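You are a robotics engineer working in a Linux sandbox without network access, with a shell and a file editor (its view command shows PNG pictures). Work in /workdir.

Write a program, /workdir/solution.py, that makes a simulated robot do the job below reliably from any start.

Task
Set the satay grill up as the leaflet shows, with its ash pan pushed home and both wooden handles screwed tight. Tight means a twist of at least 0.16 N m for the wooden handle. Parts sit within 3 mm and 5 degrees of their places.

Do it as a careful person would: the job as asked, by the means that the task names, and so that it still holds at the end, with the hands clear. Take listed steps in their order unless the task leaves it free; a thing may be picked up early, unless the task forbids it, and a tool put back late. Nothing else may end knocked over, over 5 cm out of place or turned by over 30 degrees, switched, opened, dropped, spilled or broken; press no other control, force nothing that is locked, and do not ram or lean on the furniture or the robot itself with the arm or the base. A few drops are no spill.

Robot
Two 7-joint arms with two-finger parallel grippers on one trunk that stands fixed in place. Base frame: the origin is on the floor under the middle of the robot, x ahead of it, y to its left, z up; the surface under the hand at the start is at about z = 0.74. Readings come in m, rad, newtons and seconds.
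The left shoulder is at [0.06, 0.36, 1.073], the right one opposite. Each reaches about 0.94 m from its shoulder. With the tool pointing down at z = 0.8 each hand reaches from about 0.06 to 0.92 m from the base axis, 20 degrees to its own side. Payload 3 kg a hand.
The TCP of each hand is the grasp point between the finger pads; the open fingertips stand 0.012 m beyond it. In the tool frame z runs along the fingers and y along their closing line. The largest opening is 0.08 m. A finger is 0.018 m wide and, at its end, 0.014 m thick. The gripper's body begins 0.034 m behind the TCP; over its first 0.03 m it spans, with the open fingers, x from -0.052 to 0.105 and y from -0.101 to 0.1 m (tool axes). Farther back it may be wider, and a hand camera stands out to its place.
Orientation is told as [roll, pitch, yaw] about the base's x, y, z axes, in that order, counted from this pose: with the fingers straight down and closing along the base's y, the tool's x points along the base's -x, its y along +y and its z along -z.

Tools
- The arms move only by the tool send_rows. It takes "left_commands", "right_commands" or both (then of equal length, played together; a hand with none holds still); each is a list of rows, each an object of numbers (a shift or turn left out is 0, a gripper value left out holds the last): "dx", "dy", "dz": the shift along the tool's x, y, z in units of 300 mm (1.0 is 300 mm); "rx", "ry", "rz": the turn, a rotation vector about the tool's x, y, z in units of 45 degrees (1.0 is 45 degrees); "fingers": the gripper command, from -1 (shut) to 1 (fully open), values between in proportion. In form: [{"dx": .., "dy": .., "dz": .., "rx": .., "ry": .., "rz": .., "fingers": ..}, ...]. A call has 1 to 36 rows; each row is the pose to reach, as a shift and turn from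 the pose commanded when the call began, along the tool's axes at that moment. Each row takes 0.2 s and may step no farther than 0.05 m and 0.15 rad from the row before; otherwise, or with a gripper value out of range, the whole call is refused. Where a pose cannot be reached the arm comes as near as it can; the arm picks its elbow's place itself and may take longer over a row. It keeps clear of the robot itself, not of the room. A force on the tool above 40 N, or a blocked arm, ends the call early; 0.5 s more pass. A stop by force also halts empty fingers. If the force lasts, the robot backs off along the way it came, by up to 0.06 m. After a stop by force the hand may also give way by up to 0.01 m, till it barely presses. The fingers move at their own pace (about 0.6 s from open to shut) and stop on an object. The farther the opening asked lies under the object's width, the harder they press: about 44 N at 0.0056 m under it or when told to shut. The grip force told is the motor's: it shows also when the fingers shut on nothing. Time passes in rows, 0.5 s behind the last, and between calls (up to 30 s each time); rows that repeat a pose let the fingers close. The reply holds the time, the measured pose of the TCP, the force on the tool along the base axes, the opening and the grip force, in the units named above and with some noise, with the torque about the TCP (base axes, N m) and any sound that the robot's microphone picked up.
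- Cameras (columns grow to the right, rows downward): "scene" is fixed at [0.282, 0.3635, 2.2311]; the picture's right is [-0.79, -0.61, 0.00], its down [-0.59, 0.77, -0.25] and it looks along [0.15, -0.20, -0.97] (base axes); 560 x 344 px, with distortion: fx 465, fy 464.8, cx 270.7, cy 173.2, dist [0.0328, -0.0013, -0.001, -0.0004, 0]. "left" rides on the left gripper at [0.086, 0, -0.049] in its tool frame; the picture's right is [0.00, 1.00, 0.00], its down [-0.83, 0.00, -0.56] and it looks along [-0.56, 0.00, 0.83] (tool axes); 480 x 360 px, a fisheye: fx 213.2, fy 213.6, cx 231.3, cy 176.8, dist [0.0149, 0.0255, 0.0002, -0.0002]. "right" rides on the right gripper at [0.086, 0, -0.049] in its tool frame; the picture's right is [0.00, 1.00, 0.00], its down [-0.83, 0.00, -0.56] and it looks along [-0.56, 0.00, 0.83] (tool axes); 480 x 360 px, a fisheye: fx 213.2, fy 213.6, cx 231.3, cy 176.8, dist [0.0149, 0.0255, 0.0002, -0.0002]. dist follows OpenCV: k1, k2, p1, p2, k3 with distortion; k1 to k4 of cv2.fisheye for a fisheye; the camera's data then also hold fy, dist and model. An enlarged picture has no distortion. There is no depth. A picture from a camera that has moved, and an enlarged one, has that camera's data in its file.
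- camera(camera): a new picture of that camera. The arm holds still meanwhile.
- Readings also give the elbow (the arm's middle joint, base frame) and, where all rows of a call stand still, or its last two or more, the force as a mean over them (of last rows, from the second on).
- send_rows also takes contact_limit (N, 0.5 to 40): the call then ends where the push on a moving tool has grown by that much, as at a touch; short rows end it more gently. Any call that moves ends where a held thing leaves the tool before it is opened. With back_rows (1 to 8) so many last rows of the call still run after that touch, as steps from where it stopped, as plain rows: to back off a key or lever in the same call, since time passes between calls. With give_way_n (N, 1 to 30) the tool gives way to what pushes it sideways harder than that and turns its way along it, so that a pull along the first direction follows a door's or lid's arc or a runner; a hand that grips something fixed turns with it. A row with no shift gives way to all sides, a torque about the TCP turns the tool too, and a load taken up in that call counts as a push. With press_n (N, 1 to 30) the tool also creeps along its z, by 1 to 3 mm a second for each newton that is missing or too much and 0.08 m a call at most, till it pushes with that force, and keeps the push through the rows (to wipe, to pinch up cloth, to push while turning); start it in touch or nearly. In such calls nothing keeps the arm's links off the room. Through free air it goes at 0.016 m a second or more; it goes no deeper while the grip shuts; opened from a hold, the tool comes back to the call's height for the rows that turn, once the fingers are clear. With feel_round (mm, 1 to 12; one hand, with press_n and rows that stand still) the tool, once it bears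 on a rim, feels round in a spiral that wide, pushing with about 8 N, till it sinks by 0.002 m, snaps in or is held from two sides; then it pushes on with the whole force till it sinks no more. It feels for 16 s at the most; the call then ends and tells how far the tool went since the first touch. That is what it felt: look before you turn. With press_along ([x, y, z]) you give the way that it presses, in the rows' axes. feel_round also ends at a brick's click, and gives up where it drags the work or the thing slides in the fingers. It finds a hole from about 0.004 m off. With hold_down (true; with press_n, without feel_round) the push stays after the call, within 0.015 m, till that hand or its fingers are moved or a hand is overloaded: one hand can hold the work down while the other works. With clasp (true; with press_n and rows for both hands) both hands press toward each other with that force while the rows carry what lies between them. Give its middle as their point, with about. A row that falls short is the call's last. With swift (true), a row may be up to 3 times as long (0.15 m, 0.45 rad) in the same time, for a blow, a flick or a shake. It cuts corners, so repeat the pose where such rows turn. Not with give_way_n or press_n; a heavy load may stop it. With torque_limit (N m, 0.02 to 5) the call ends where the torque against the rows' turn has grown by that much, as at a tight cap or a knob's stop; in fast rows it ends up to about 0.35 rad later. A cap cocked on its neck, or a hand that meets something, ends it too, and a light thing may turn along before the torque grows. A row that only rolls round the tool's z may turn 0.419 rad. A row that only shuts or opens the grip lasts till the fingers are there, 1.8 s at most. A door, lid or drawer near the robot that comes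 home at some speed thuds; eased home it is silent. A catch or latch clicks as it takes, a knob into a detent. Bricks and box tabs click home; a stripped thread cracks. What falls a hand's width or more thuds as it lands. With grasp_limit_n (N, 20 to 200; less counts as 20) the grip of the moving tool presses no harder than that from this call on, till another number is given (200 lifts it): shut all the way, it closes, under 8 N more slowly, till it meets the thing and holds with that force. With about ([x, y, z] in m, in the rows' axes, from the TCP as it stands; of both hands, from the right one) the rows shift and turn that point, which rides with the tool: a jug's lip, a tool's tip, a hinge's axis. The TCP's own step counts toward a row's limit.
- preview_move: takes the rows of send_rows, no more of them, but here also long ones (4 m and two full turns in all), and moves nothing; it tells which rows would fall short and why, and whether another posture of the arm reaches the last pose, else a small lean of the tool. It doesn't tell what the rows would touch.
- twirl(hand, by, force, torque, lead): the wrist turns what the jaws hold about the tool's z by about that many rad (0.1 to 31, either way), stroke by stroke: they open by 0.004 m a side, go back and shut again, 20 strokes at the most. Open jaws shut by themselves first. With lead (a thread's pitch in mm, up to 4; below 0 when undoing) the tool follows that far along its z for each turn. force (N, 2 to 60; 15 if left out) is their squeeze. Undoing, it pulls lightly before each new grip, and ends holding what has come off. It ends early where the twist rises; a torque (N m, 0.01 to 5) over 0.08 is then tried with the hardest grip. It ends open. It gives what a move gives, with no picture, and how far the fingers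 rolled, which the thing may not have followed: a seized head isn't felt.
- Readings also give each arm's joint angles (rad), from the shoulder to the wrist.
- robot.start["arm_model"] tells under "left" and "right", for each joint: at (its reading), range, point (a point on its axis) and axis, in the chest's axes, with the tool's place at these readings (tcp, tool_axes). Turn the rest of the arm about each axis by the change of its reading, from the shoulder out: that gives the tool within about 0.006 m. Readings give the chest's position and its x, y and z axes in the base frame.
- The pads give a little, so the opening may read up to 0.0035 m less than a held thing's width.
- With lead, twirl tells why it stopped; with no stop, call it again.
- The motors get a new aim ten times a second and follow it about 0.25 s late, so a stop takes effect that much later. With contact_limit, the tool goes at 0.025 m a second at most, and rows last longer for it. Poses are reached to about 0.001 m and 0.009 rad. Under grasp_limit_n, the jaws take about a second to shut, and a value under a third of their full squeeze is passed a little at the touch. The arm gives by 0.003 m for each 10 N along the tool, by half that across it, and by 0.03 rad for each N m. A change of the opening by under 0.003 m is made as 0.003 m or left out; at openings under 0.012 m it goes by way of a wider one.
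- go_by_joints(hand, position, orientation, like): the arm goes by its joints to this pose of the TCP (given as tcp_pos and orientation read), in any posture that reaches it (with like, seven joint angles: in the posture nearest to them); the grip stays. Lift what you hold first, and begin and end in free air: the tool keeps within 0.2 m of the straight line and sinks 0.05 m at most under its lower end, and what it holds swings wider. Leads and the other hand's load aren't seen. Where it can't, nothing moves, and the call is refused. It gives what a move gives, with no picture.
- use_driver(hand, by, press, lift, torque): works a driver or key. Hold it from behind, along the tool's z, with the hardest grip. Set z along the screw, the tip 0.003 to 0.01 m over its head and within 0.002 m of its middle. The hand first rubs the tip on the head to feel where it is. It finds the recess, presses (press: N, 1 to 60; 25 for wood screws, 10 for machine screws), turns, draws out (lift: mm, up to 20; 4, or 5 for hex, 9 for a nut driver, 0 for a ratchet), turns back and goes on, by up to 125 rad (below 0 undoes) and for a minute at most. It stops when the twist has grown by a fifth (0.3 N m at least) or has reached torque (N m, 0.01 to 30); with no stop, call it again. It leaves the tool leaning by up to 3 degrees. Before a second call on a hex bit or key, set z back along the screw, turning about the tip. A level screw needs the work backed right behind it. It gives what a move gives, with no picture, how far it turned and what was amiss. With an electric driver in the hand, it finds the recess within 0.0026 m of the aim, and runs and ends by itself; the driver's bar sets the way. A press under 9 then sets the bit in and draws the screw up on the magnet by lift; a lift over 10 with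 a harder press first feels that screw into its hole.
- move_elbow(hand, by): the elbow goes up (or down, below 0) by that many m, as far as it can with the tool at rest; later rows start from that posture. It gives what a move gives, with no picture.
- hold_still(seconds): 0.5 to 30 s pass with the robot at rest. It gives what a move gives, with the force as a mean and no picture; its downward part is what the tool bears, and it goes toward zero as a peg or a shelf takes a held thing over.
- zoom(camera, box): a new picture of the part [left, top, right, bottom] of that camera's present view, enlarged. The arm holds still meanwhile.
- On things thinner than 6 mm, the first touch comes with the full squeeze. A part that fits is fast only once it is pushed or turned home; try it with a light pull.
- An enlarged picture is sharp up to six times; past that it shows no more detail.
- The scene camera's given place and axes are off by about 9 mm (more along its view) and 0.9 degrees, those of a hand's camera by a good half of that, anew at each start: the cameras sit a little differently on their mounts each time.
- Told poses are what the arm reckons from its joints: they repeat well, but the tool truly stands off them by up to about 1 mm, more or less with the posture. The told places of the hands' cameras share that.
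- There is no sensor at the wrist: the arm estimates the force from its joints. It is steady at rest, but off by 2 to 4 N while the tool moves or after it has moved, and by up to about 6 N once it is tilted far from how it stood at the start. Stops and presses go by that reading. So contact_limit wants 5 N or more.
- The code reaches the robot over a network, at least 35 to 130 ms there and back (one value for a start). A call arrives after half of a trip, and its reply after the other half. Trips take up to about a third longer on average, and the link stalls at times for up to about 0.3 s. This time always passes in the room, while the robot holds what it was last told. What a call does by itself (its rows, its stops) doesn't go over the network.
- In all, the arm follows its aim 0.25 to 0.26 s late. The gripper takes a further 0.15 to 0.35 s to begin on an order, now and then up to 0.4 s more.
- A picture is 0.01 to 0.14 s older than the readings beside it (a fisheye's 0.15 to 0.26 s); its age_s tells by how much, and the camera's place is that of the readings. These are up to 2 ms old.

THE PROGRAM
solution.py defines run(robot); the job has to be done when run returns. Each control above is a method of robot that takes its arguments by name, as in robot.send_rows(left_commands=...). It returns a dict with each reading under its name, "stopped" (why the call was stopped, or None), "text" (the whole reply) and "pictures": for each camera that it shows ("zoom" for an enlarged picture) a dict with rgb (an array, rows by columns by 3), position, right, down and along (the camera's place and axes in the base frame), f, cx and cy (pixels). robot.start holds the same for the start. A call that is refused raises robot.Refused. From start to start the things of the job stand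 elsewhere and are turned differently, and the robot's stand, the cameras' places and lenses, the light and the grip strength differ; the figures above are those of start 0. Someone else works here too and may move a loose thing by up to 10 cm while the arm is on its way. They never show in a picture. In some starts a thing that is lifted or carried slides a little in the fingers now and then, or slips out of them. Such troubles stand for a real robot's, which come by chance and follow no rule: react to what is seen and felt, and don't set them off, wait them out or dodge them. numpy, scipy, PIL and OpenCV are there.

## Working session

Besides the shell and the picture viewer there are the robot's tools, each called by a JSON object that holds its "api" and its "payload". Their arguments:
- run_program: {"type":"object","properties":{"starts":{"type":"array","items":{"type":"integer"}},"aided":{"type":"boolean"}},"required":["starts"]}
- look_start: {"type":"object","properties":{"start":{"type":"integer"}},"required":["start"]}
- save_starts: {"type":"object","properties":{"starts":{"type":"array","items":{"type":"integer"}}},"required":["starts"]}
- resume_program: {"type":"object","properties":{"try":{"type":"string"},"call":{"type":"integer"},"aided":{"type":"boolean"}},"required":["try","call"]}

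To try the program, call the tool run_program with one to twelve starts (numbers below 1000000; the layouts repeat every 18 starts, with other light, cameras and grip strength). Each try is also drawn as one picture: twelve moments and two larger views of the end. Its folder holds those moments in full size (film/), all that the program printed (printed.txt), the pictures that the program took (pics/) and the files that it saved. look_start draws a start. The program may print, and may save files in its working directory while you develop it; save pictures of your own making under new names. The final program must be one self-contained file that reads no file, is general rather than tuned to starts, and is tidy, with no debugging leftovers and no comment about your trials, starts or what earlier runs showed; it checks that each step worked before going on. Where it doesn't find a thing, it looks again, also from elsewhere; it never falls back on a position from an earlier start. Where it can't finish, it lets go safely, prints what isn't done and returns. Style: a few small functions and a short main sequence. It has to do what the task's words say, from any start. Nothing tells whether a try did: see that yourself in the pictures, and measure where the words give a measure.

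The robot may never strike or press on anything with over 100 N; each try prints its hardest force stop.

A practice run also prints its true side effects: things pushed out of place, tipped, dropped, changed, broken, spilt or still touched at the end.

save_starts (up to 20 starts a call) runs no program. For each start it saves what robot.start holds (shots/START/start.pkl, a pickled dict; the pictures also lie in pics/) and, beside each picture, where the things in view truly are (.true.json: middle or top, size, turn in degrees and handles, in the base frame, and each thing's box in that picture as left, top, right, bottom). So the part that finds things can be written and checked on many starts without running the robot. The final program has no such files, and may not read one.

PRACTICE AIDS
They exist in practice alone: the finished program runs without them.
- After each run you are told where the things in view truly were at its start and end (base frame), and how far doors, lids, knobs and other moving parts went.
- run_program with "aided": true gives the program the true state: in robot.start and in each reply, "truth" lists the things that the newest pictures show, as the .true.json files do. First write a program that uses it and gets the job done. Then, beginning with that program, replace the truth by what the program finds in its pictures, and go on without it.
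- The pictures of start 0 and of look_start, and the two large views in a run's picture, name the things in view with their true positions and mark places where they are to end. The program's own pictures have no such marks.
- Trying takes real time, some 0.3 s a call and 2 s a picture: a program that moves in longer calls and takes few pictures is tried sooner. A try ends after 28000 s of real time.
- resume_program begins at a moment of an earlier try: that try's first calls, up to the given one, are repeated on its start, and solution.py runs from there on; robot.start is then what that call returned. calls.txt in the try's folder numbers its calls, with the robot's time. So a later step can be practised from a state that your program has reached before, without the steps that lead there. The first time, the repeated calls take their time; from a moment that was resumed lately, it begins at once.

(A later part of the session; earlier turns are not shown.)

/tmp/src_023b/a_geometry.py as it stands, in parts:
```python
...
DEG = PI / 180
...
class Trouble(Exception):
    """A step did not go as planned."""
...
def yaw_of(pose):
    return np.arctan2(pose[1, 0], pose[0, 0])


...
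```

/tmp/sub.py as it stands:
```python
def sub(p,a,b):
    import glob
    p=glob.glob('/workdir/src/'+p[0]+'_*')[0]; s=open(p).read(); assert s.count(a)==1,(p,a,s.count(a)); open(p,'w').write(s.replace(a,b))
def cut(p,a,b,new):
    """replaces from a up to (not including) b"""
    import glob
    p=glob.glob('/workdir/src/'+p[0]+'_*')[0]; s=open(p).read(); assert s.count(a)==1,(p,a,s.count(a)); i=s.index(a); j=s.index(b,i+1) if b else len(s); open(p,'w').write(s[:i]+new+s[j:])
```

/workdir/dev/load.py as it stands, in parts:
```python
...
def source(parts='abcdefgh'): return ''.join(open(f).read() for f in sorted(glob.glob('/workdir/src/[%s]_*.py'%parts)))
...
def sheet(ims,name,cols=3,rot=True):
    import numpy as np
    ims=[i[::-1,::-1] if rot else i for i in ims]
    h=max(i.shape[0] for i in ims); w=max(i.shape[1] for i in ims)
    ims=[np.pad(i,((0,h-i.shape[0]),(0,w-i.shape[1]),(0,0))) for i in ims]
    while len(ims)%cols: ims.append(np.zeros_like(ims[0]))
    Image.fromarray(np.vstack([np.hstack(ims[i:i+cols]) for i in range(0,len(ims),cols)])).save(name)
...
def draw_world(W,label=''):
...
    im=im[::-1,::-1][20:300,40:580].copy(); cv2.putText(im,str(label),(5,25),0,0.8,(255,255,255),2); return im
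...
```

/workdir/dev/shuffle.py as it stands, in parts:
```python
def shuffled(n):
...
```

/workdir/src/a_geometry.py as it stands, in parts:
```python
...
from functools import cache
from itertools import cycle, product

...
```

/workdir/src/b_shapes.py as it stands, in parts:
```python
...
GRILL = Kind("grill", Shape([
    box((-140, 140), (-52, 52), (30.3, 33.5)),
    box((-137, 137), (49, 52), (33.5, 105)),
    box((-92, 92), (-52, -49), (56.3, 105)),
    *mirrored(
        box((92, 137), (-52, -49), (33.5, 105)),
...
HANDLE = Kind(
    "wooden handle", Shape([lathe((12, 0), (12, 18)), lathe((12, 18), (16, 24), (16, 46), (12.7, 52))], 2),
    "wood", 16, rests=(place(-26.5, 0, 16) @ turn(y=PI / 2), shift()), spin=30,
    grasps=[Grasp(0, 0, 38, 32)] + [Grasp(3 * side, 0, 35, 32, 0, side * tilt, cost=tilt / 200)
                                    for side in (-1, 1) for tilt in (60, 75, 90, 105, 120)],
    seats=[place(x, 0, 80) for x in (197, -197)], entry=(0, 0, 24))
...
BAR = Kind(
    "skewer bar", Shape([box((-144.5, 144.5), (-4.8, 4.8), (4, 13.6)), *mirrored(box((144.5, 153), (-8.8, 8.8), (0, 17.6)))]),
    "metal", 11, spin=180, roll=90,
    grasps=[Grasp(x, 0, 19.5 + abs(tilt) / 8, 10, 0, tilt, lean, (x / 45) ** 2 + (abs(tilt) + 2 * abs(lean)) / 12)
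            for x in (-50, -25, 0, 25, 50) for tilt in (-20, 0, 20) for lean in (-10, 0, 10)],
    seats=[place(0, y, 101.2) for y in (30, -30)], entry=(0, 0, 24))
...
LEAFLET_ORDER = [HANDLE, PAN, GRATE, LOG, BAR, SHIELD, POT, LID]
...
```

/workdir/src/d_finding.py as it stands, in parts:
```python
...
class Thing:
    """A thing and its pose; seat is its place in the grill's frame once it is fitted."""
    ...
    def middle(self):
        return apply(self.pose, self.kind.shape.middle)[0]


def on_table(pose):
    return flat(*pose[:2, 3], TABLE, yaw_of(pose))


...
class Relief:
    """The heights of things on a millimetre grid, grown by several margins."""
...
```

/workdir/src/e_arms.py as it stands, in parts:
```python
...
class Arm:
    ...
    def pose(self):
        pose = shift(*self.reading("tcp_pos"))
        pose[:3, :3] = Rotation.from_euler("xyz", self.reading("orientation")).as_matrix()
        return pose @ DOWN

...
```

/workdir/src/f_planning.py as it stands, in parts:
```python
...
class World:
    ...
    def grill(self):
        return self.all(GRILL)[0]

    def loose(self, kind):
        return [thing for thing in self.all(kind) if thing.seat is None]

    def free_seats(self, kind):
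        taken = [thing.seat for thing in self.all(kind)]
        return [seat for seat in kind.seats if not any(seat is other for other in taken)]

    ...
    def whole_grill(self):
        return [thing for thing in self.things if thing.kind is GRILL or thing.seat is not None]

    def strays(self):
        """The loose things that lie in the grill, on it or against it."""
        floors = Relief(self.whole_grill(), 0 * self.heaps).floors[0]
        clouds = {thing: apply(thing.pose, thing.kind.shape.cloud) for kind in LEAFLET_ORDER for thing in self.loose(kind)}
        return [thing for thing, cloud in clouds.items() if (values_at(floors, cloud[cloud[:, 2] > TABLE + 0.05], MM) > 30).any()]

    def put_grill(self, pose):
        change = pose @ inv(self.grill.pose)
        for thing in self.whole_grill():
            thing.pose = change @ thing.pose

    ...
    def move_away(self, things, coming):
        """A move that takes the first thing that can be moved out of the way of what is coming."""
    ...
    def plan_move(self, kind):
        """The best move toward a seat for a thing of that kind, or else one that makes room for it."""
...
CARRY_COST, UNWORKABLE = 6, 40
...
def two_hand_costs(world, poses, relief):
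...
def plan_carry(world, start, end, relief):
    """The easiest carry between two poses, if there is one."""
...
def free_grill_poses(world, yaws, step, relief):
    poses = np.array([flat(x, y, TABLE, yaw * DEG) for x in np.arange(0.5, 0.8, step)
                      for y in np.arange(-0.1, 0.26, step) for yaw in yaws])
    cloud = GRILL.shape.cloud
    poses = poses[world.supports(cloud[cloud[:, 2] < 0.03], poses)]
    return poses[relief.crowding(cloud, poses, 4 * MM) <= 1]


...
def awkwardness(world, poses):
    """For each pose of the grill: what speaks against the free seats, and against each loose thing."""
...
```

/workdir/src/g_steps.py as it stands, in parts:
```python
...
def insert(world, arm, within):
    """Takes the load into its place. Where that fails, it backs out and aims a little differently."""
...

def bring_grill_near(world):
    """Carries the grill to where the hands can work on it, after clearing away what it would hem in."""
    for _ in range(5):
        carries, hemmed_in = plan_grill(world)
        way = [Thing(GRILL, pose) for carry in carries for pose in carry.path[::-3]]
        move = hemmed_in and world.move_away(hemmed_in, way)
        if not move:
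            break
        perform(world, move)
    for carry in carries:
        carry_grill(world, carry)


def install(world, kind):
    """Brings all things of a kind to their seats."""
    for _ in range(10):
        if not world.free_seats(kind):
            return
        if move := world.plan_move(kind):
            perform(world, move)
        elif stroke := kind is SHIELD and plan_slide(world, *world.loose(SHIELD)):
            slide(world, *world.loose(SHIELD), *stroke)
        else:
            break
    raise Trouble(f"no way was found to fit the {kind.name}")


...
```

```bash
cd /workdir && cat src/f_*.py; cat /tmp/t8.py /tmp/reh.sh /tmp/bench0.py dev/shuffle.py /tmp/sub.py
```

```text
# ---------------------------------------------------------------- planning

HOVER = shift(z=0.06)
RELAY_COST = 5


def raised(pose, height):
    return shift(z=max(0, height - pose[2, 3])) @ pose


def before(tool, distance):
    """The pose from which open fingers come down to the tool's pose without sweeping sideways."""
    across, along = tool[:3, 1], tool[:3, 2]
    return shift(*distance * unit((0, 0, 1) - across[2] * across - across[2] ** 2 * along)) @ tool


def find_way(arm, start, target, relief, cloud, other, lowest=0.06):
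    """The lowest way for the hand and its load that keeps clear of all and of the other arm."""
    if relief.crowding(cloud, target) == np.inf:
        return None
    for height, long_way in product(TABLE + np.arange(lowest, 0.32, 0.025), (False, True)):
        a, b = raised(start, height), raised(target, height)
        across = [a, *sweep(a, b, long_way)]
        if relief.crowding(cloud, [a, b]).max() > 0.3:
            continue
        path = [*straight(start, a), *across, b, *straight(b, target)]
        posture = arm.posture(path)
        smooth, ease = abs(np.diff(posture.joints, axis=0)).max() < 0.6, posture.ease(relief)
        if (smooth and ease.min() >= min(0, ease[0]) and apart(posture.balls, other).min() > 0.025
                and relief.crowding(cloud, across).max() <= 0.3):
            return path
    return None


@dataclass
class Move:
    """One hand takes a thing from one pose to another, which may be its seat."""
    thing: Thing
    arm: Arm
    grasp: Grasp
    start: np.ndarray
    end: np.ndarray
    seat: np.ndarray = None


class World:
    """What is known of the table, and what the arms can do there."""

    def __init__(self, link):
        self.link, self.arms = link, [Arm(link, "left", 1), Arm(link, "right", -1)]
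        self.things, self.heaps, self.top = [], np.zeros(CELLS.shape[:2]), None
        self.fallen = []    # the things that slipped, each at the pose where it left the fingers
        self.variations = cycle([(0, 0.03, 0), (-0.03, 0.07, 0), (-0.02, -0.01, 0.02)])

    def all(self, kind):
        return [thing for thing in self.things if thing.kind is kind]

    @property
    def grill(self):
        return self.all(GRILL)[0]

    def loose(self, kind):
        return [thing for thing in self.all(kind) if thing.seat is None]

    def free_seats(self, kind):
        taken = [thing.seat for thing in self.all(kind)]
        return [seat for seat in kind.seats if not any(seat is other for other in taken)]

    def hints(self, kind):
        """The poses round which to seek a thing of that kind."""
        return ([thing.pose for thing in self.loose(kind) + self.fallen if thing.kind is kind]
                + [self.grill.pose @ seat for seat in self.free_seats(kind)])

    def whole_grill(self):
        return [thing for thing in self.things if thing.kind is GRILL or thing.seat is not None]

    def strays(self):
        """The loose things that lie in the grill, on it or against it."""
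        floors = Relief(self.whole_grill(), 0 * self.heaps).floors[0]
        clouds = {thing: apply(thing.pose, thing.kind.shape.cloud) for kind in LEAFLET_ORDER for thing in self.loose(kind)}
        return [thing for thing, cloud in clouds.items() if (values_at(floors, cloud[cloud[:, 2] > TABLE + 0.05], MM) > 30).any()]

    def put_grill(self, pose):
        change = pose @ inv(self.grill.pose)
        for thing in self.whole_grill():
            thing.pose = change @ thing.pose

    def others(self, *things):
        return [thing for thing in self.things if thing not in things]

    def blocks(self, thing):
        """What may hide a thing from a camera."""
        loads = {arm.load: arm.pose @ arm.held for arm in self.arms if arm.load}
        bodies = [(other.kind.shape, loads.get(other, other.pose)) for other in self.others(thing)]
        return bodies + [(arm.hand, arm.pose) for arm in self.arms]

    def relief(self, *without):
        return Relief(self.others(*without), self.heaps)

    def other_arm(self, arm):
        return self.arms[arm is self.arms[0]]

    def strain(self, arm, tools, relief):
        """How much speaks against each pose for the arm; without end where it is out of reach."""
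        posture = arm.posture(tools)
        ease = posture.ease(relief)
        fine = (ease > 0.1) & (apart(posture.balls, self.other_arm(arm).parked_balls) > 0.03)
        failed = sum(abs(tools - pose).max((-1, -2)) < 0.08 for pose in arm.mishaps)
        return np.where(fine, 3 * (1 - ease) ** 2 + posture.span ** 2 + 2 * failed, np.inf)

    def holds(self, kind, poses, relief, approach=HOVER, taking=False):
        """What speaks against holding a thing, by arm, pose, spin and grasp."""
        total = np.full((2, len(poses), len(kind.spins), len(kind.grasps)), np.inf)
        for grasp, costs in zip(kind.grasps, np.moveaxis(total, -1, 0)):
            hand, tools = hand_shape(grasp.opening), np.array(poses)[:, None] @ kind.spins @ (grasp.taking if taking else grasp.pose)
            corners = apply(tools, np.vstack(hand.solids))
            worth = (corners[..., 2] > TABLE + (values_at(self.heaps, corners) + 3) * MM).all(-1)
            for arm, cost in zip(self.arms, costs):
                cost[worth] = self.strain(arm, np.array([tools[worth], approach @ tools[worth]]), relief).max(0)
            worth = np.isfinite(costs).any(0)
            costs[:, worth] += grasp.cost + relief.crowding(hand.cloud, tools[worth])
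        return total

    def seat_holds(self, kind, seat, relief):
        entry = self.grill.pose @ place(*kind.entry) @ inv(self.grill.pose)
        costs = self.holds(kind, [self.grill.pose @ seat], relief, entry)
        if kind is HANDLE:
            costs[..., 1:] = np.inf
        return costs

    def supports(self, cloud, poses):
        return values_at(cv2.erode(self.top, disc(5)), apply(poses, cloud[::10])).all(1)

    def spots(self, kind, relief):
        """Free places where a thing can be put down for a while."""
        turned = [turn(z=yaw * DEG) @ rest for rest in kind.rests for yaw in range(0, kind.period_on(rest), 30)]
        poses = np.array([shift(x, y, TABLE) @ pose for x in np.arange(0.4, 0.85, 0.05)
                          for y in np.arange(-0.5, 0.6, 0.05) for pose in turned]).reshape(-1, 4, 4)
        poses = poses[self.supports(kind.shape.cloud, poses)]
        return list(poses[relief.crowding(kind.shape.cloud, poses, 4 * MM) == 0])

    def workable(self, thing, relief, starts, ends, poses, seats):
        """The best pair of holds between which there is a way, as a move with its cost."""
        kind = thing.kind
        total = starts[:, :, :, None, :] + ends[:, :, None, :, :]
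        order = np.argsort(total, axis=None)[:40]
        for a, p, first, last, g in zip(*np.unravel_index(order[np.isfinite(total.flat[order])], total.shape)):
            arm, grasp = self.arms[a], kind.grasps[g]
            move = Move(thing, arm, grasp, thing.pose @ kind.spins[first], poses[p] @ kind.spins[last], seats[p])
            cloud = np.vstack([hand_shape(round(grasp.width)).cloud, apply(inv(grasp.pose), kind.shape.cloud)])
            if find_way(arm, HOVER @ move.start @ grasp.pose, self.entry(move) @ grasp.pose, relief, cloud,
                        self.other_arm(arm).parked_balls):
                return total[a, p, first, last, g], move
        return np.inf, None

    def entry(self, move):
        """The pose from which the thing goes straight to the move's end."""
        if move.seat is None:
            return shift(z=0.03) @ move.end
        return self.grill.pose @ place(*move.thing.kind.entry) @ inv(self.grill.pose) @ move.end

    def next_move(self, thing):
        """The move that takes a thing to a seat, or else to a spot on its way there."""
        kind, relief, seats = thing.kind, self.relief(thing), self.free_seats(thing.kind)
        starts = self.holds(kind, [thing.pose], relief, taking=True)
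        ends = np.concatenate([self.seat_holds(kind, seat, relief) for seat in seats], 1)
        direct = self.workable(thing, relief, starts, ends, [self.grill.pose @ seat for seat in seats], seats)
        if direct[0] < 2 * RELAY_COST or not np.isfinite(starts).any():
            return direct
        spots = self.spots(kind, relief) + [self.grill.pose @ RING] * (kind is HANDLE and bool(self.free_seats(POT)))
        if not spots:
            return direct
        stops, onward = self.holds(kind, spots, relief), ends.min((1, 2), keepdims=True)
        for _ in range(2):
            rest = (stops + onward).min((0, 2, 3), keepdims=True) + RELAY_COST
            onward = np.minimum(onward, (stops + rest).min((1, 2), keepdims=True))
        detour = norm(np.array(spots)[:, :2, 3] - self.grill.pose[:2, 3], axis=1)[:, None, None]
        relayed = self.workable(thing, relief, starts, stops + rest + detour, spots, [None] * len(spots))
        return min(direct, relayed, key=lambda found: found[0])

    def move_away(self, things, coming):
        """A move that takes the first thing that can be moved out of the way of what is coming."""
        points = np.vstack([apply(other.pose, other.kind.shape.cloud[::10]) for other in coming])
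        for thing in things:
            kind, now, later = thing.kind, self.relief(thing), Relief(self.others(thing) + coming, self.heaps)
            if spots := [spot for spot in self.spots(kind, now) if gap(spot, thing.pose)[0] > 0.04]:
                room = cdist(np.array(spots)[:, :3, 3], points).min(1) - kind.shape.radius
                ends = self.holds(kind, spots, later) + 30 * (0.1 - room).clip(0)[:, None, None]
                starts = self.holds(kind, [thing.pose], now, taking=True)
                if move := self.workable(thing, now, starts, ends, spots, [None] * len(spots))[1]:
                    return move
        return None

    def plan_move(self, kind):
        """The best move toward a seat for a thing of that kind, or else one that makes room for it."""
        strays = self.strays()
        if strays and strays[0].kind is not kind and (move := self.move_away(strays, [self.grill])):
            return move
        things = [thing for thing in strays if thing.kind is kind] or self.loose(kind)
        if move := min(map(self.next_move, things), key=lambda found: found[0])[1]:
            return move
        stuck = things[0]
        coming = [stuck] + [Thing(kind, self.grill.pose @ place(*kind.entry) @ seat) for seat in self.free_seats(kind)]
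        room = apply(np.array([thing.pose for thing in coming]), kind.shape.cloud).reshape(-1, 3)
        gaps = {other: cdist(apply(other.pose, other.kind.shape.cloud[::5]), room).min()
                for later in LEAFLET_ORDER for other in self.loose(later) if other is not stuck}
        return self.move_away(sorted((other for other in gaps if gaps[other] < 0.1), key=gaps.get), coming)


# ---------------------------------------------------------------- planning to slide the shield

def as_handled(thing):
    """A shield that lies on the table is too wide to grip; the open fingertips press on it instead."""
    if thing.kind is SHIELD and thing.middle[2] < TABLE + 0.02:
        return Thing(FLAT_SHIELD, flat(*thing.middle[:2], TABLE, yaw_of(thing.pose)))
    return thing


def plan_stroke(world, start, end, relief):
    """The arm and the tool poses that draw the flat shield from one place to another, if there are any.
    It may rub along what it touches at first."""
    kind, start = FLAT_SHIELD, max(start @ FLAT_SHIELD.spins, key=lambda pose: pose[:2, 0] @ end[:2, 0])
    path = np.array([start, *straight(start, end, 0.015, 0.06)])
    overlaps = (values_at(relief.floors[0], apply(path, kind.shape.cloud), MM) > 3).sum(1)
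    if (overlaps > 2 * np.minimum.accumulate(overlaps)).any():
        return None
    presses = kind.spins[:, None] @ [grasp.pose for grasp in kind.grasps]
    borne = values_at(world.top, apply(end @ presses, FINGERTIPS.cloud)).all(-1)
    costs = np.where(borne, world.holds(kind, path, relief).max(1), np.inf)
    arm, spin, grasp = np.unravel_index(costs.argmin(), costs.shape)
    return (world.arms[arm], path @ presses[spin, grasp]) if costs.min() < np.inf else None


def plan_slide(world, shield):
    """A stroke that makes the flat shield jut out over the table's front edge, or else one on the way there."""
    start, relief = as_handled(shield).pose, world.relief(shield)
    edge = CELLS[world.top.argmax(0), range(CELLS.shape[1])][world.top.any(0)]
    juts = np.array([flat(x + 0.03, y, TABLE, yaw * DEG) for x, y in edge[40:-40:15] for yaw in (-30, -15, 0, 15, 30)])
    stops = world.spots(FLAT_SHIELD, relief)
    costs = [*world.holds(SHIELD, juts @ SHIELD.rests[0], relief).min((0, 2, 3)), *(50 * stop[0, 3] for stop in stops)]
    ends = [(cost + 5 * gap(start, end)[0] - abs(start[:2, 0] @ end[:2, 0]), end) for cost, end in zip(costs, [*juts, *stops])]
    ends = [end for cost, end in sorted(ends, key=lambda pair: pair[0]) if cost < np.inf and gap(start, end)[0] > 0.04]
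    lengthwise = [start @ shift(side * x) for x in (0.2, 0.12) for side in (-1, 1)]
    return next(filter(None, (plan_stroke(world, start, end, relief) for end in ends + lengthwise)), None)


# ---------------------------------------------------------------- planning to carry the grill

# Grips come in sets for opposite walls and, last, for the two handles; either hand may take either set of a pair.
GRIPS = [[Grasp(side * x, side * y, 100 + abs(tilt) / 10, 3, yaw, tilt, cost=abs(tilt) / 30) for yaw in yaws for tilt in (0, -30, 30)]
         for x, y, yaws in [(138.5, 0, (90, -90))] + [(x, y, (0, 180)) for x in (70, 90) for y in (-50.5, 50.5)] for side in (1, -1)]
GRIPS += [[Grasp(side * 197, 0, 116, 32, yaw, cost=2, play=14) for yaw in range(30, 360, 60)] for side in (1, -1)]
GRIP_POSES = np.array([[grip.pose for grip in grips] for grips in GRIPS])
CARRY_COST, UNWORKABLE = 6, 40


@dataclass
class Carry:
    """Both hands take the grill with these grips and carry it through these poses."""
    grips: list
    path: np.ndarray


def two_hand_costs(world, poses, relief):
    """What speaks against holding the grill: by pose, and by pair of sets, left grip and right grip."""
    hand, own = hand_shape(14).cloud, Relief(world.whole_grill(), 0 * world.heaps)
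    fixed = np.array([[grip.cost + own.crowding(hand_shape(grip.opening).cloud, world.grill.pose @ grip.pose)[0]
                       for grip in grips] for grips in GRIPS])
    if world.free_seats(HANDLE):
        fixed[-2:] = np.inf
    opposite = np.arange(len(GRIPS)) ^ 1
    postures, costs = [], []
    for arm, walls in zip(world.arms, (slice(None), opposite)):
        tools = poses[:, None, None] @ GRIP_POSES[walls]
        postures.append(arm.posture(tools))
        ease = postures[-1].ease(relief)
        cost = np.where(ease > 0.15, 3 * (1 - ease) ** 2 + fixed[walls], np.inf)
        cost[np.isfinite(cost)] += relief.crowding(hand[::2], tools[np.isfinite(cost)])
        costs.append(cost)
    (left, right), total = postures, costs[0][..., None] + costs[1][..., None, :]
    pose, wall, a, b = fine = np.nonzero(np.isfinite(total))
    room = apart(left.balls[pose, wall, a], right.balls[pose, wall, b])
    total[fine] += np.where(room > 0.03, 60 * (0.06 - room).clip(0), np.inf)
    return total.reshape(len(poses), -1)


def plan_carry(world, start, end, relief):
    """The easiest carry between two poses, if there is one."""
    steps = np.array([start, *straight(start, end, 0.012, 0.05)])
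    cloud = np.vstack([apply(inv(world.grill.pose) @ thing.pose, thing.kind.shape.cloud) for thing in world.whole_grill()])
    for lift in (0.015, 0.035, 0.06):
        path = shift(z=lift) @ steps
        if relief.crowding(cloud, path).max() <= 1:
            costs = two_hand_costs(world, np.array([start, *path[::3], end]), relief).max(0)
            wall, a, b = np.unravel_index(costs.argmin(), (len(GRIPS), 6, 6))
            return Carry([GRIPS[wall][a], GRIPS[wall ^ 1][b]], path) if costs.min() < np.inf else None
    return None


def free_grill_poses(world, yaws, step, relief):
    poses = np.array([flat(x, y, TABLE, yaw * DEG) for x in np.arange(0.5, 0.8, step)
                      for y in np.arange(-0.1, 0.26, step) for yaw in yaws])
    cloud = GRILL.shape.cloud
    poses = poses[world.supports(cloud[cloud[:, 2] < 0.03], poses)]
    return poses[relief.crowding(cloud, poses, 4 * MM) <= 1]


def seat_costs(world, poses, kind, seat, relief):
    """For each pose of the grill: what speaks against fitting a thing there, with a plain grasp."""
    tools = np.array([seat @ spin @ grasp.pose for spin in kind.spins for grasp in kind.grasps if not grasp.cost])
    slack = np.max([arm.posture(poses[:, None] @ tools).slack for arm in world.arms], (0, 2))
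    crowding = relief.crowding(kind.shape.cloud[::3], poses @ place(*kind.entry) @ seat)
    return (np.where(slack > 0.2, 3 * (1 - slack) ** 2, np.inf) + crowding).clip(max=UNWORKABLE)


def pick_costs(world, poses, thing, relief, grill):
    """For each pose of the grill: what speaks against picking a loose thing up."""
    kind, into = thing.kind, world.grill.pose @ inv(poses)
    costs, best = world.holds(kind, [thing.pose], relief, taking=True)[:, 0], np.full(len(poses), 1.0 * UNWORKABLE)
    for hold in zip(*np.unravel_index(np.argsort(costs, axis=None)[:np.isfinite(costs).sum()], costs.shape)):
        arm, spin, grasp = world.arms[hold[0]], kind.spins[hold[1]], kind.grasps[hold[2]]
        tool, hand = thing.pose @ spin @ grasp.taking, hand_shape(grasp.opening).cloud
        low = hand[apply(tool, hand)[:, 2] < TABLE + 0.16][::2]
        worse = (best > costs[hold]) & (arm.posture(tool).ease(grill, into) > 0.15)
        best[worse] = np.minimum(best[worse], costs[hold] + grill.crowding(low, into[worse] @ tool))
    return best + UNWORKABLE * (grill.crowding(kind.shape.cloud[::3], into @ thing.pose, 4 * MM) > 1)


def awkwardness(world, poses):
    """For each pose of the grill: what speaks against the free seats, and against each loose thing."""
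    seats, picks = np.zeros(len(poses)), {}
    for rank, kind in enumerate(LEAFLET_ORDER):
        fitted = [Thing(other, world.grill.pose @ seat)
                  for other in LEAFLET_ORDER[:rank + (len(kind.seats) > 1)] for seat in world.free_seats(other)]
        grill = Relief(world.whole_grill() + fitted, 0 * world.heaps)
        later = Relief([thing for other in LEAFLET_ORDER[rank + 1:] for thing in world.loose(other)], world.heaps)
        seats += sum(seat_costs(world, poses, kind, seat, later) for seat in world.free_seats(kind))
        picks.update({thing: pick_costs(world, poses, as_handled(thing), later, grill) for thing in world.loose(kind)})
    return seats, picks


def plan_grill(world):
    """The carries that bring the grill to where it is easiest to work on, and the things that it would hem in there."""
    here, relief = world.grill.pose, world.relief(*world.whole_grill())
    ends = np.array([here, *free_grill_poses(world, (-100, -90, -80), 0.015, relief)])
    poses = np.array([*ends, *free_grill_poses(world, (-15, 0, 15, 90, 165, 180, 195), 0.03, relief)])
    seats, picks = awkwardness(world, ends)
    finish = seats + 5 * UNWORKABLE * (ends[:, 1, 0] > -0.8)
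    finish += sum(cost * (1 + (cost[0] >= UNWORKABLE) / 2) for cost in picks.values())
    if finish[0] < finish.min() + CARRY_COST:
        return [], []
    holds = two_hand_costs(world, poses, relief)
    legs = np.array([(hold + holds).min(1) for hold in holds]) / 2 + CARRY_COST
    legs += 10 * norm(poses[:, None, :2, 3] - poses[:, :2, 3], axis=2)
    legs[poses[:, :2, 0] @ poses[:, :2, 0].T < -0.3] = np.inf
    for _ in range(30):
        costs, previous = dijkstra(np.where(np.isfinite(legs), legs, 0), indices=0, return_predecessors=True)
        stop = last = np.argmin(costs[:len(ends)] + finish)
        carries = []
        while stop and (carry := plan_carry(world, poses[previous[stop]], poses[stop], relief)):
            carries.insert(0, carry)
            stop = previous[stop]
        if not stop:
            return carries, [thing for thing, cost in picks.items() if cost[last] >= UNWORKABLE > cost[0]]
        legs[previous[stop], stop] = np.inf
    return [], []
exec(open('/workdir/dev/load.py').read()); exec(source('abcdefg'))
fm=lambda P:'(%.2f %.2f %.0f)'%(P[0,3],P[1,3],yaw_of(P)/DEG)
def perform(W,m):
    t=m.thing; g=[i for i,x in enumerate(t.kind.grasps) if x is m.grasp][0]
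    out.append('%s %s%d%s'%(t.kind.name.split()[-1][:3],m.arm.name[0],g,'' if m.seat is not None else '>%.2f,%.2f'%tuple(m.end[:2,3]))); t.pose,t.seat=m.end,m.seat
def carry_grill(W,c):
    out.append('CARRY %s %s %.0f'%(fm(c.path[-1]),(c.grips[0].pose[:3,3]*1000).round().astype(int).tolist(),(c.path[0][2,3]-TABLE)*1000)); W.put_grill(on_table(c.path[-1]))
def slide(*a): raise Trouble("slide")
def rehearse(W):
    bring_grill_near(W); im=draw_world(W,s)
    for kind in LEAFLET_ORDER:
        if kind is BAR: bring_grill_near(W)
        try: install(W,kind)
        except Trouble as e:
            out.append(kind.name+' FAIL')
            for t in W.loose(kind): t.seat=W.free_seats(kind)[0]; t.pose=W.grill.pose@t.seat
    return im
if __name__=='__main__':
  ims=[]
  for s in map(int,sys.argv[1:]):
    W=world_of(s); out=[fm(W.grill.pose)]; t0=time.time(); ims.append(rehearse(W))
    print(s,' | '.join(out),round(time.time()-t0),flush=True)
  sheet(ims,'pics/w%s.png'%sys.argv[1],3,False)
cd /workdir; (python /tmp/t8.py 0 1 2 3 4 5 6 7 8 > /tmp/o_c.txt 2>&1 &  python /tmp/t8.py 9 10 11 12 13 14 15 16 17 > /tmp/o_d.txt 2>&1; wait); cat /tmp/o_c.txt /tmp/o_d.txt | sed 's/ | /|/g; s/CARRY (\([^)]*\)) \[\(-*[0-9]*\)[^|]*/C\2(\1)/g; s/0\././g; s/han /h/g; s/log /L/g; s/bar /b/g'
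__name__='x'; exec(open('/tmp/t8.py').read()); exec(open('/workdir/dev/shuffle.py').read())
for s in range(*map(int,sys.argv[1:])):
    W=shuffled(s); out=[fm(W.grill.pose)]; t0=time.time(); ok=False
    for attempt in range(3):
        try:
            for kind in LEAFLET_ORDER:
                if kind in (HANDLE,BAR): bring_grill_near(W)
                install(W,kind)
            ok=True; break
        except Trouble as e: out.append(kind.name+' STUCK')
    print(s,'OK' if ok else 'FAIL',len(out)-1,' | '.join(out),round(time.time()-t0),flush=True)
def shuffled(n):
    if n<18: return world_of(n)
    r=np.random.default_rng(n); W=world_of(r.integers(18)); O=world_of(r.integers(18))
    corner=lambda w:np.array([np.flatnonzero(w.top.any(1))[0],np.flatnonzero(w.top.any(0))[0]])
    d=corner(O)-corner(W); W.top=np.roll(W.top,d,(0,1)); W.heaps=np.roll(W.heaps,d,(0,1))
    for t in W.things: t.pose=shift(*d*CELL)@t.pose
    group=lambda t:[x for x in W.things if x.kind in(SHIELD,BLOCK)] if t.kind is SHIELD else [t]
    def attempt(t,slide,yaw,flip=0):
        G=group(t); R=W.relief(*G); top=cv2.erode(W.top,disc(1))
        for _ in range(30):
            c=shift(*apply(t.pose,t.kind.shape.cloud).mean(0)); M=shift(*r.uniform(-slide,slide,2))@c@turn(z=flip*PI+r.uniform(-yaw,yaw)*DEG)@inv(c)
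            P=np.vstack([apply(M@x.pose,x.kind.shape.cloud) for x in G])
            if (values_at(R.floors[-1],P,MM)<=3).all() and values_at(top,P).all():
                for x in G: x.pose=M@x.pose
                return
    attempt(W.grill,0.02,5,r.random()<0.2)
    for t in W.things[1:]:
        if t.kind is not BLOCK: attempt(t,0.02,180 if t.kind in(HANDLE,POT,LID) else 25 if t.kind in(LOG,SHIELD) else 6,t.kind is PAN and r.random()<0.12)
    if r.random()<0.4:
        t=r.choice([t for t in W.things if t.kind not in(GRILL,BLOCK,SHIELD)]); attempt(t,0.08,20)
    return W
def sub(p,a,b):
    import glob
    p=glob.glob('/workdir/src/'+p[0]+'_*')[0]; s=open(p).read(); assert s.count(a)==1,(p,a,s.count(a)); open(p,'w').write(s.replace(a,b))
def cut(p,a,b,new):
    """replaces from a up to (not including) b"""
    import glob
    p=glob.glob('/workdir/src/'+p[0]+'_*')[0]; s=open(p).read(); assert s.count(a)==1,(p,a,s.count(a)); i=s.index(a); j=s.index(b,i+1) if b else len(s); open(p,'w').write(s[:i]+new+s[j:])
```

```bash
cd /workdir && rm -rf /tmp/src_025 && cp -r src /tmp/src_025 && cat > /tmp/e1.py <<'EOF'
exec(open('/tmp/sub.py').read())
cut('f','def plan_grill(world):',None,'''def grill_plans(world):
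    """Places for the grill, the most promising first: the carries that lead there, and the things that it would hem in."""
    here, relief = world.grill.pose, world.relief(*world.whole_grill())
    ends = np.array([here, *free_grill_poses(world, (-100, -90, -80), 0.015, relief)])
    poses = np.array([*ends, *free_grill_poses(world, (-15, 0, 15, 90, 165, 180, 195), 0.03, relief)])
    seats, picks = awkwardness(world, ends)
    finish = seats + 5 * UNWORKABLE * (ends[:, 1, 0] > -0.8)
    finish += sum(cost * (1 + (cost[0] >= UNWORKABLE) / 2) for cost in picks.values())
    holds = two_hand_costs(world, poses, relief)
    legs = np.array([(hold + holds).min(1) for hold in holds]) / 2 + CARRY_COST
    legs += 10 * norm(poses[:, None, :2, 3] - poses[:, :2, 3], axis=2)
    legs[poses[:, :2, 0] @ poses[:, :2, 0].T < -0.3] = np.inf
    for _ in range(50):
        costs, previous = dijkstra(np.where(np.isfinite(legs), legs, 0), indices=0, return_predecessors=True)
        stop = last = np.argmin(costs[:len(ends)] + finish)
        if costs[last] + finish[last] == np.inf:
            return
        carries = []
        while stop and (carry := plan_carry(world, poses[previous[stop]], poses[stop], relief)):
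            carries.insert(0, carry)
            stop = previous[stop]
        if stop:
            legs[previous[stop], stop] = np.inf
            continue
        yield carries, [thing for thing, cost in picks.items() if cost[last] >= UNWORKABLE > cost[0]]
        finish[abs(ends - ends[last]).max((1, 2)) < 0.02] = np.inf
    yield [], []


def pretend(move):
    move.thing.pose, move.thing.seat = move.end, move.seat
    return move


def rehearse(world, kinds, carries, hemmed_in):
    """Plays a plan through in thought. Gives how many of the kinds it leaves undone, and the moves that clear its way."""
    saved = [(thing.pose, thing.seat) for thing in world.things]
    way = [Thing(GRILL, pose) for carry in carries for pose in carry.path[::-3]]
    clearing = [pretend(move) for thing in hemmed_in if (move := world.move_away([thing], way))]
    if carries:
        world.put_grill(on_table(carries[-1].path[-1]))
    for _ in range(20):
        undone = [kind for kind in kinds if world.free_seats(kind)]
        if not (undone and (move := world.plan_move(undone[0]))):
            break
        pretend(move)
    for thing, state in zip(world.things, saved):
        thing.pose, thing.seat = state
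    return len(undone), clearing


def plan_grill(world, kinds):
    """The moves and carries after which things of these kinds can all be fitted, or else the most of them."""
    plans = []
    for carries, hemmed_in in islice(grill_plans(world), 10):
        plans.append((*rehearse(world, kinds, carries, hemmed_in), carries))
        if not plans[-1][0]:
            break
    return min(plans, key=lambda plan: plan[0])[1:]
''')
sub('a','from itertools import cycle, product','from itertools import cycle, islice, product')
cut('g','def bring_grill_near(world):','def install(world, kind):','''def bring_grill_near(world, kinds):
    """Carries the grill to where the hands can fit these things, after clearing away what it would hem in."""
    clearing, carries = plan_grill(world, kinds)
    for move in clearing:
        perform(world, move)
    for carry in carries:
        carry_grill(world, carry)


''')
sub('h','''    for kind in LEAFLET_ORDER:
        if kind in (HANDLE, BAR) and not world.strays():
            bring_grill_near(world)
        install(world, kind)
''','''    for kinds in (LEAFLET_ORDER[:4], LEAFLET_ORDER[4:]):
        if any(map(world.free_seats, kinds)) and not world.strays():
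            bring_grill_near(world, kinds)
        for kind in kinds:
            install(world, kind)
''')
EOF
python /tmp/e1.py && cat > /tmp/t9.py <<'EOF'
exec(open('/workdir/dev/load.py').read()); exec(source('abcdefg')); exec(open('/workdir/dev/shuffle.py').read())
fm=lambda P:'(%.2f %.2f %.0f)'%(P[0,3],P[1,3],yaw_of(P)/DEG)
def perform(W,m):
    t=m.thing; g=[i for i,x in enumerate(t.kind.grasps) if x is m.grasp][0]
    out.append('%s%s%d%s'%(t.kind.name.split()[-1][:2],m.arm.name[0].upper(),g,'' if m.seat is not None else '>%.2f,%.2f'%tuple(m.end[:2,3]))); t.pose,t.seat=m.end,m.seat
def carry_grill(W,c):
    out.append('C%s%d'%(fm(c.path[-1]),c.grips[0].pose[0,3]*1000)); W.put_grill(on_table(c.path[-1]))
def slide(*a): raise Trouble("slide")
_re=rehearse
def rehearse(W,kinds,c,h):
    r=_re(W,kinds,c,h)
    if r[0]: out.append('x%d'%r[0])
    return r
def play(s):
    global out
    W=shuffled(s); out=[fm(W.grill.pose)]; t0=time.time(); ok=False
    for attempt in range(3):
        try:
            for kinds in (LEAFLET_ORDER[:4], LEAFLET_ORDER[4:]):
                if any(map(W.free_seats, kinds)): bring_grill_near(W,kinds)
                for kind in kinds: install(W,kind)
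            ok=True; break
        except Trouble as e: out.append(kind.name.split()[-1]+'-STUCK')
    print(s,'OK' if ok else 'FAIL',' '.join(out).replace('0.','.'),'%ds'%(time.time()-t0),flush=True)
    return W
if __name__=='__main__':
    for s in sys.argv[1:]: play(int(s))
EOF
cat > /tmp/reh.sh <<'EOF'
cd /workdir; export OMP_NUM_THREADS=1 OPENBLAS_NUM_THREADS=1; A=(); B=(); i=0; for s in "$@"; do if ((i++ % 2)); then A+=($s); else B+=($s); fi; done
(python /tmp/t9.py "${A[@]}" > /tmp/o_c.txt 2>&1 &  python /tmp/t9.py "${B[@]}" > /tmp/o_d.txt 2>&1; wait); cat /tmp/o_c.txt /tmp/o_d.txt | sort -n
EOF
bash /tmp/reh.sh $(seq 0 17)
```

```text
0 OK (.71 .10 -90) haR6>.50,-.35 haR0 haR2>.63,-.04 haL0 paL1 grL0 loL4 loL4 C(.64 .17 -90)-90 baR22 baL18 shL10 poR1 liR1 37s
1 OK (.70 .06 -91) C(.70 .02 -80)-90 haL7>.63,-.13 haR0 haR8>.63,-.13 haL0 paR1 grL0 loL4 loL4 baR22 baR4 shL10 poR1 liR1 27s
2 OK (.82 .16 -96) x3 x3 x3 baR22>.65,-.40 C(.76 .14 -90)-138 haR7>.67,.00 haL0 haR2>.67,.00 haR0 paL1 grL0 loL4 loL4 baR10 baR13>.50,.10 baL22 shL9 poR1 liR1 41s
3 OK (.73 .02 -89) C(.71 .04 -80)-138 haR8>.65,-.12 haR0 haR2>.65,-.12 haL0 paR1 grL0 loL4 loL4 baR22 baR13 shL10 poR1 liR1 28s
4 OK (.78 .13 -87) C(.74 .15 -90)-90 haL6>.50,.50 haL0 haR7>.65,.02 haR0 paR1 grL0 loL4 loL4 baL22 baL10 shL10 poR1 liR1 30s
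5 OK (.82 .04 -97) paL1>.55,.05 C(.74 .10 -90)-138 haR7>.65,-.04 haL0 haR6>.55,-.35 haR0 paL0 grL0 loL4 loL1 baR13 baR13>.50,.05 baL22 shL9 poR1 liR1 26s
6 OK (.71 .05 -95) haR6>.45,-.50 haR0 haR8>.61,-.08 haL0 paL1 grL0 loL4 loL4 baR22 baL13 shL10 poR1 liR1 30s
7 OK (.72 .12 89) C(.59 .11 0)90 C(.73 .12 -90)-90 haR7>.64,-.01 haL0 haR6>.50,-.30 haR0 paR1 grL0 loL4 loL1 baL13 baL10 shL10 poR1 liR1 26s
8 OK (.70 .17 87) C(.59 -.10 -0)90 C(.74 .17 -100)-90 haR7>.63,.05 haL0 haR7>.63,.05 haL0 paR1 grL0 loL4 loL4 baL22 baR22>.45,.10 baL22 shL10 poL1 liR1 30s
9 OK (.66 .06 -98) haR7>.56,-.07 haR0 haR6>.40,-.30 haL0 paR1 grL0 loL4 loL4 baR22 baR22 shL10 poR1 liR1 31s
10 OK (.82 .04 84) paR1>.70,-.50 loL4>.60,.55 C(.74 .05 90)138 C(.68 .05 180)70 C(.71 .04 -100)-90 haR6>.60,-.50 haR0 haR4>.60,-.47 haR6>.60,-.09 haL0 paR1 grL0 loL4 loL4 baR22 baR13 shL9 poR0 liR1 20s
11 OK (.76 .11 86) paR0>.60,-.45 C(.65 .05 -0)138 C(.76 .14 -90)-90 haR6>.55,.10 haL0 haR10>.74,-.28 haR6>.55,-.10 haR0 paR1 grL0 loL4 loL4 baR10 baL4 shL9 poR1 liR1 27s
12 OK (.71 .17 -91) haR6>.45,-.35 haR0 haR6>.45,-.20 haL0 paR0 grL0 loL4 loL4 baL22 baR13>.50,.15 baL22 shL10 poL1 liR1 32s
13 OK (.74 .11 -96) haR6>.50,-.40 haR0 haL6>.50,.50 haL0 paR1 grL0 loL4 loL4 baL13 baR22>.45,.05 baL22 shL9 poR1 liR1 33s
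14 OK (.71 .03 -92) haR6>.45,-.40 haR0 haR2>.61,-.11 haL0 paR1 grL0 loL4 loL4 baR22 baR13 shL9 poR1 liR1 30s
15 OK (.74 .10 -88) haR6>.55,-.25 haR0 haL6>.50,.50 haL0 paL1 grL0 loL4 loL4 baL22 baR22>.45,.10 baL22 shL9 poR1 liR1 32s
16 OK (.67 .05 -90) C(.62 .04 -90)-90 haR8>.53,-.10 haR0 haR2>.47,-.16 haL6>.45,.45 haL0 paL0 grL0 loL4 loL0>.45,.15 loL4 baR13 baR12 shL10 poR1 liR1 30s
17 OK (.62 .20 -90) C(.54 .17 -90)-90 haR8>.46,.03 haL0 haL8>.46,.03 haL0 paR1 grL0 loL4 loL1 baR22 baR4 shL10 poR1 liR1 29s
```

```bash
cd /workdir && bash /tmp/reh.sh 107 112 136 138 143 142 155 123 102 114 117 131 137 139
```

```text
102 OK (.76 .18 90) x3 haR3>.54,-.28 haR6>.55,-.30 haR0 haR3>.56,-.37 haL6>.55,.50 haL0 loL4>.55,.40 poR1>.55,-.35 loL4>.65,-.05 pan-STUCK C(.71 .14 90)197 C(.65 .05 -165)70 C(.68 .12 -100)-90 C(.79 .19 -100)-197 paL1 grL0 loL3 loL0>.55,.25 loL4 C(.76 .22 -100)-197 baL13 baL10 shL10 poR1 liR1 38s
107 FAIL (.80 .12 -91) x4 x4 x4 x4 x4 x4 x4 x4 x4 x4 haR1>.56,-.47 C(.73 .10 -100)-138 haR6>.55,-.20 haR0 poR1>.55,-.40 handle-STUCK x4 x4 x4 x4 x4 x4 x4 x4 x4 x4 handle-STUCK x4 x4 x4 x4 x4 x4 x4 x4 x4 x4 handle-STUCK 86s
112 FAIL (.82 .12 -91) x4 x4 x4 x4 x4 x4 x4 x4 x4 x4 C(.71 .10 -80)-138 haL6>.55,.55 haL0 baR22>.50,-.30 baR1>.70,-.45 handle-STUCK x4 x4 x4 x4 x4 x4 x4 x4 x4 x4 handle-STUCK x4 x4 x4 x4 x4 x4 x4 x4 x4 x4 handle-STUCK 49s
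114 OK (.77 .10 85) x3 haR6>.50,-.30 haR0 haR1>.51,-.33 haR6>.60,-.10 haL0 poR1>.50,-.35 loR4>.50,-.45 loL4>.65,.30 pan-STUCK C(.59 .20 -15)90 C(.76 .14 -80)-90 paL0 grL0 loL1 loR4>.50,.05 loL4 baL4 baR22>.50,.05 baL22 shL9 poR1 liR1 50s
117 OK (.76 .10 82) x3 haL6>.50,.55 haL0 haR2>.50,-.27 haR6>.50,-.30 haR0 loR4>.50,-.35 loL4>.65,.30 poR1>.50,-.45 pan-STUCK C(.59 .20 -15)90 C(.76 .14 -80)-90 paL1 grL0 loL1 loR4>.50,.05 loL4 baL4 baL1 shL9 poR1 liR1 45s
123 OK (.65 .15 92) baL31>.80,.55 C(.68 -.01 -180)90 C(.71 -.07 -80)-70 haR7>.65,-.22 haR0 haR2>.65,-.22 haR0 paR1 grL0 loL4 loL4>.45,-.10 loR4 baL13 baL0 shL6 poR1 liR1 45s
131 OK (.75 .10 83) x3 haR6>.55,-.35 haR0 haR1>.58,-.10 haL6>.55,.40 haL0 poR1>.55,-.40 loL4>.55,.35 loL3>.55,.45 pan-STUCK C(.65 -.04 15)90 C(.73 .14 -80)-90 paL1 grL0 loL4 loL4 baR4 baR22>.50,.10 baL22 shL10 poR1 liR1 38s
136 FAIL (.74 .12 93) x4 x4 x4 x4 x4 x4 x4 x4 x4 x4 baR13>.75,-.45 C(.65 .02 -180)90 C(.71 .11 -90)-90 haR6>.65,-.20 haR0 loL1>.55,-.10 handle-STUCK x4 x4 x4 x4 x4 x4 x4 x4 x4 x4 handle-STUCK x4 x4 x4 x4 x4 x4 x4 x4 x4 x4 handle-STUCK 34s
137 OK (.69 .11 87) x3 haR1>.50,-.07 haR6>.50,-.10 haR0 haR6>.50,-.05 haL0 loL4>.50,.55 poR1>.50,-.40 pan-STUCK C(.59 -.01 15)90 C(.76 .14 -80)-90 paL1 grL0 loL4 loL1 baL13 baR22>.45,.05 baL22 shL9 poR1 liR1 52s
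138 FAIL (.81 .07 89) x4 x4 x4 x4 x4 x4 x4 x4 x4 x4 C(.68 -.07 -180)138 C(.73 .06 -100)-70 haR6>.60,-.35 haR0 baR31>.55,-.40 baR22>.60,-.40 handle-STUCK x4 x4 x4 x4 x4 x4 x4 x4 x4 x4 handle-STUCK x4 x4 x4 x4 x4 x4 x4 x4 x4 x4 handle-STUCK 49s
139 OK (.70 .11 94) x3 haR6>.50,-.30 haR0 haR2>.52,-.31 haL6>.50,.50 haL0 poR1>.50,-.35 pan-STUCK C(.65 -.07 -180)70 C(.73 .11 -100)-70 paR1 grL0 loL4 loL4 baL13 baR10 shL10 poR1 liR1 40s
142 FAIL (.69 .07 91) C(.59 .02 0)90 C(.71 .08 -90)-90 haR6>.50,-.40 haR0 haR6>.50,-.15 haL0 paL1 grL0 loL4 loL4 x4 x4 x4 x4 x4 x4 x4 x4 x4 x4 baR13 bar-STUCK x4 x4 x4 x4 x4 x4 x4 x4 x4 x4 bar-STUCK x4 x4 x4 x4 x4 x4 x4 x4 x4 x4 bar-STUCK 57s
143 FAIL (.72 .11 -88) x4 x4 x4 x4 x4 x4 x4 x4 x4 x4 haR6>.50,-.35 haR0 handle-STUCK x4 x4 x4 x4 x4 x4 x4 x4 x4 x4 handle-STUCK x4 x4 x4 x4 x4 x4 x4 x4 x4 x4 handle-STUCK 36s
155 OK (.82 .07 -99) x3 x3 x3 x3 x3 x3 x3 x3 x3 C(.79 .04 -100)-138 haR6>.55,-.20 haR0 haR6>.55,-.20 haL0 paL1 grL1 loL4 loL4>.55,-.00 loR4 C(.71 .09 -100)-197 baR22 baR4 shL10 poR1 liR1 74s
```

```bash
cd /workdir && grep -n "def draw_world" -A22 dev/load.py | head -50; cat > /tmp/v1.py <<'EOF'
__name__='x'; exec(open('/tmp/t9.py').read())
ims=[]
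for s in map(int,sys.argv[1:]):
    W=shuffled(s); ims.append(draw_world(W,s))
    for k in (HANDLE,BAR):
        for t in W.loose(k):
            c=W.holds(k,[t.pose],W.relief(t),taking=True); c0=W.holds(k,[t.pose],Relief([],W.heaps),taking=True); c1=W.holds(k,[t.pose],Relief([],0*W.heaps),taking=True)
            print(s,k.name,t.middle.round(3),'axis',t.pose[:3,2 if k is HANDLE else 0].round(2),'cost %.1f alone %.1f noheaps %.1f'%(c.min(),c0.min(),c1.min()))
sheet(ims,'pics/wfail.png',3,False)
EOF
python /tmp/v1.py 107 112 136 138 143 142
```

```text
34:def draw_world(W,label=''):
35-    R=W.relief(); h=R.floors[0][::3,::3].astype(float).clip(0); im=cv2.applyColorMap((np.sqrt(h/280)*255).clip(0,255).astype(np.uint8),cv2.COLORMAP_TURBO)[...,::-1].copy(); im[(W.top==0)&(h<4)]=40
36-    im=im[::-1,::-1][20:300,40:580].copy(); cv2.putText(im,str(label),(5,25),0,0.8,(255,255,255),2); return im
37-def load_pic(path):
38-    import json, numpy as np
39-    d=json.load(open(path.replace('.png','.json'))); d['rgb']=np.array(Image.open(path).convert('RGB')); return d
40-def overlay(view,bodies,box=None,k=3):
41-    import numpy as np, cv2
42-    im=cv2.resize(view.picture['rgb'],None,fx=k,fy=k,interpolation=cv2.INTER_CUBIC); im=(255*(im/255.)**0.7).astype(np.uint8)
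43-    for (shape,pose),col in zip(bodies,[(255,0,0),(0,255,0),(0,255,255),(255,0,255),(255,255,0)]*4):
44-        P=inv(view.pose)@pose; i=shape.outline(inv(P)[:3,3]); pts=apply(P,shape.points[i]); pts=pts[pts[:,2]>0.005]
45-        for u,v in (view.pixels(pts)+0.5)*k-0.5: cv2.circle(im,(int(round(u)),int(round(v))),1,col,-1)
46-    return im if box is None else im[box[1]*k:box[3]*k,box[0]*k:box[2]*k]
47-def run_views(run):
48-    """{call: View} for a run, with its calibration, and the fits that it made"""
49-    import numpy as np, os
50-    d=f'/workdir/runs/{run}'; calls=[int(l.split()[0]) for l in open(d+'/calls.txt') if l.split()[-1]=='camera']
51-    pics=[p for p in sorted(glob.glob(d+'/pics/*.png')) if not os.path.basename(p).startswith('000') and 'zoom' not in p]
52-    st=pickle.load(open(sorted(glob.glob(d+'/state*.pkl'))[0],'rb')); A={}
53-    for n,(m,t) in zip(('left','right'),st['arms']): A[n]=FakeArm(n); A[n].mount_error=m; A[n].table_tint=t
54-    class Lazy(dict):
55-        def __missing__(s,c):
56-            p=pics[calls.index(c)]; s[c]=View(load_pic(p),A[p.split('_')[-1][:-4]]); return s[c]
107 wooden handle [ 0.868 -0.383  0.756] axis [-0.06 -1.    0.  ] cost inf alone inf noheaps inf
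107 wooden handle [ 0.609 -0.101  0.756] axis [-0.75  0.67  0.  ] cost 0.9 alone 0.6 noheaps 0.6
107 skewer bar [ 0.719 -0.164  0.749] axis [-0.99  0.12  0.  ] cost 0.7 alone 0.4 noheaps 0.4
107 skewer bar [ 0.749 -0.243  0.749] axis [0.97 0.24 0.  ] cost 1.4 alone 0.4 noheaps 0.4
112 wooden handle [ 0.871 -0.166  0.756] axis [-0.32 -0.95  0.  ] cost inf alone inf noheaps inf
112 wooden handle [ 0.516 -0.271  0.756] axis [0. 1. 0.] cost 0.5 alone 0.5 noheaps 0.5
112 skewer bar [ 0.646 -0.125  0.749] axis [ 1.   -0.06  0.  ] cost 0.3 alone 0.3 noheaps 0.3
112 skewer bar [ 0.782 -0.353  0.749] axis [0.52 0.85 0.  ] cost 0.4 alone 0.4 noheaps 0.4
136 wooden handle [ 0.675 -0.224  0.756] axis [-0.62 -0.78  0.  ] cost 0.5 alone 0.5 noheaps 0.5
136 wooden handle [0.857 0.119 0.756] axis [ 0.41 -0.91  0.  ] cost inf alone inf noheaps inf
136 skewer bar [ 0.552 -0.32   0.749] axis [-0.01  1.    0.  ] cost 0.2 alone 0.2 noheaps 0.2
136 skewer bar [ 0.714 -0.127  0.749] axis [-0.99  0.12  0.  ] cost 3.5 alone 0.4 noheaps 0.4
138 wooden handle [ 0.937 -0.219  0.756] axis [-0.87 -0.5   0.  ] cost inf alone inf noheaps inf
138 wooden handle [ 0.823 -0.379  0.756] axis [-0.96  0.27  0.  ] cost 0.7 alone 0.7 noheaps 0.7
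138 skewer bar [ 0.729 -0.226  0.749] axis [1.   0.03 0.  ] cost 0.7 alone 0.4 noheaps 0.4
138 skewer bar [ 0.744 -0.275  0.749] axis [ 1.   -0.07  0.  ] cost 0.4 alone 0.4 noheaps 0.4
143 wooden handle [0.82  0.01  0.756] axis [-0.25  0.97  0.  ] cost inf alone inf noheaps inf
143 wooden handle [ 0.627 -0.295  0.756] axis [-0.87 -0.5   0.  ] cost 1.6 alone 0.6 noheaps 0.6
143 skewer bar [ 0.619 -0.243  0.749] axis [1.   0.03 0.  ] cost 0.8 alone 0.2 noheaps 0.2
143 skewer bar [ 0.647 -0.173  0.749] axis [ 1.   -0.04  0.  ] cost 1.3 alone 0.3 noheaps 0.3
142 wooden handle [ 0.656 -0.423  0.756] axis [-0.69 -0.72  0.  ] cost 0.5 alone 0.5 noheaps 0.5
142 wooden handle [ 0.674 -0.337  0.756] axis [0.9  0.44 0.  ] cost 0.7 alone 0.7 noheaps 0.7
142 skewer bar [0.838 0.053 0.749] axis [0.08 1.   0.  ] cost inf alone inf noheaps inf
142 skewer bar [ 0.676 -0.206  0.749] axis [0.98 0.2  0.  ] cost 0.6 alone 0.3 noheaps 0.3
```

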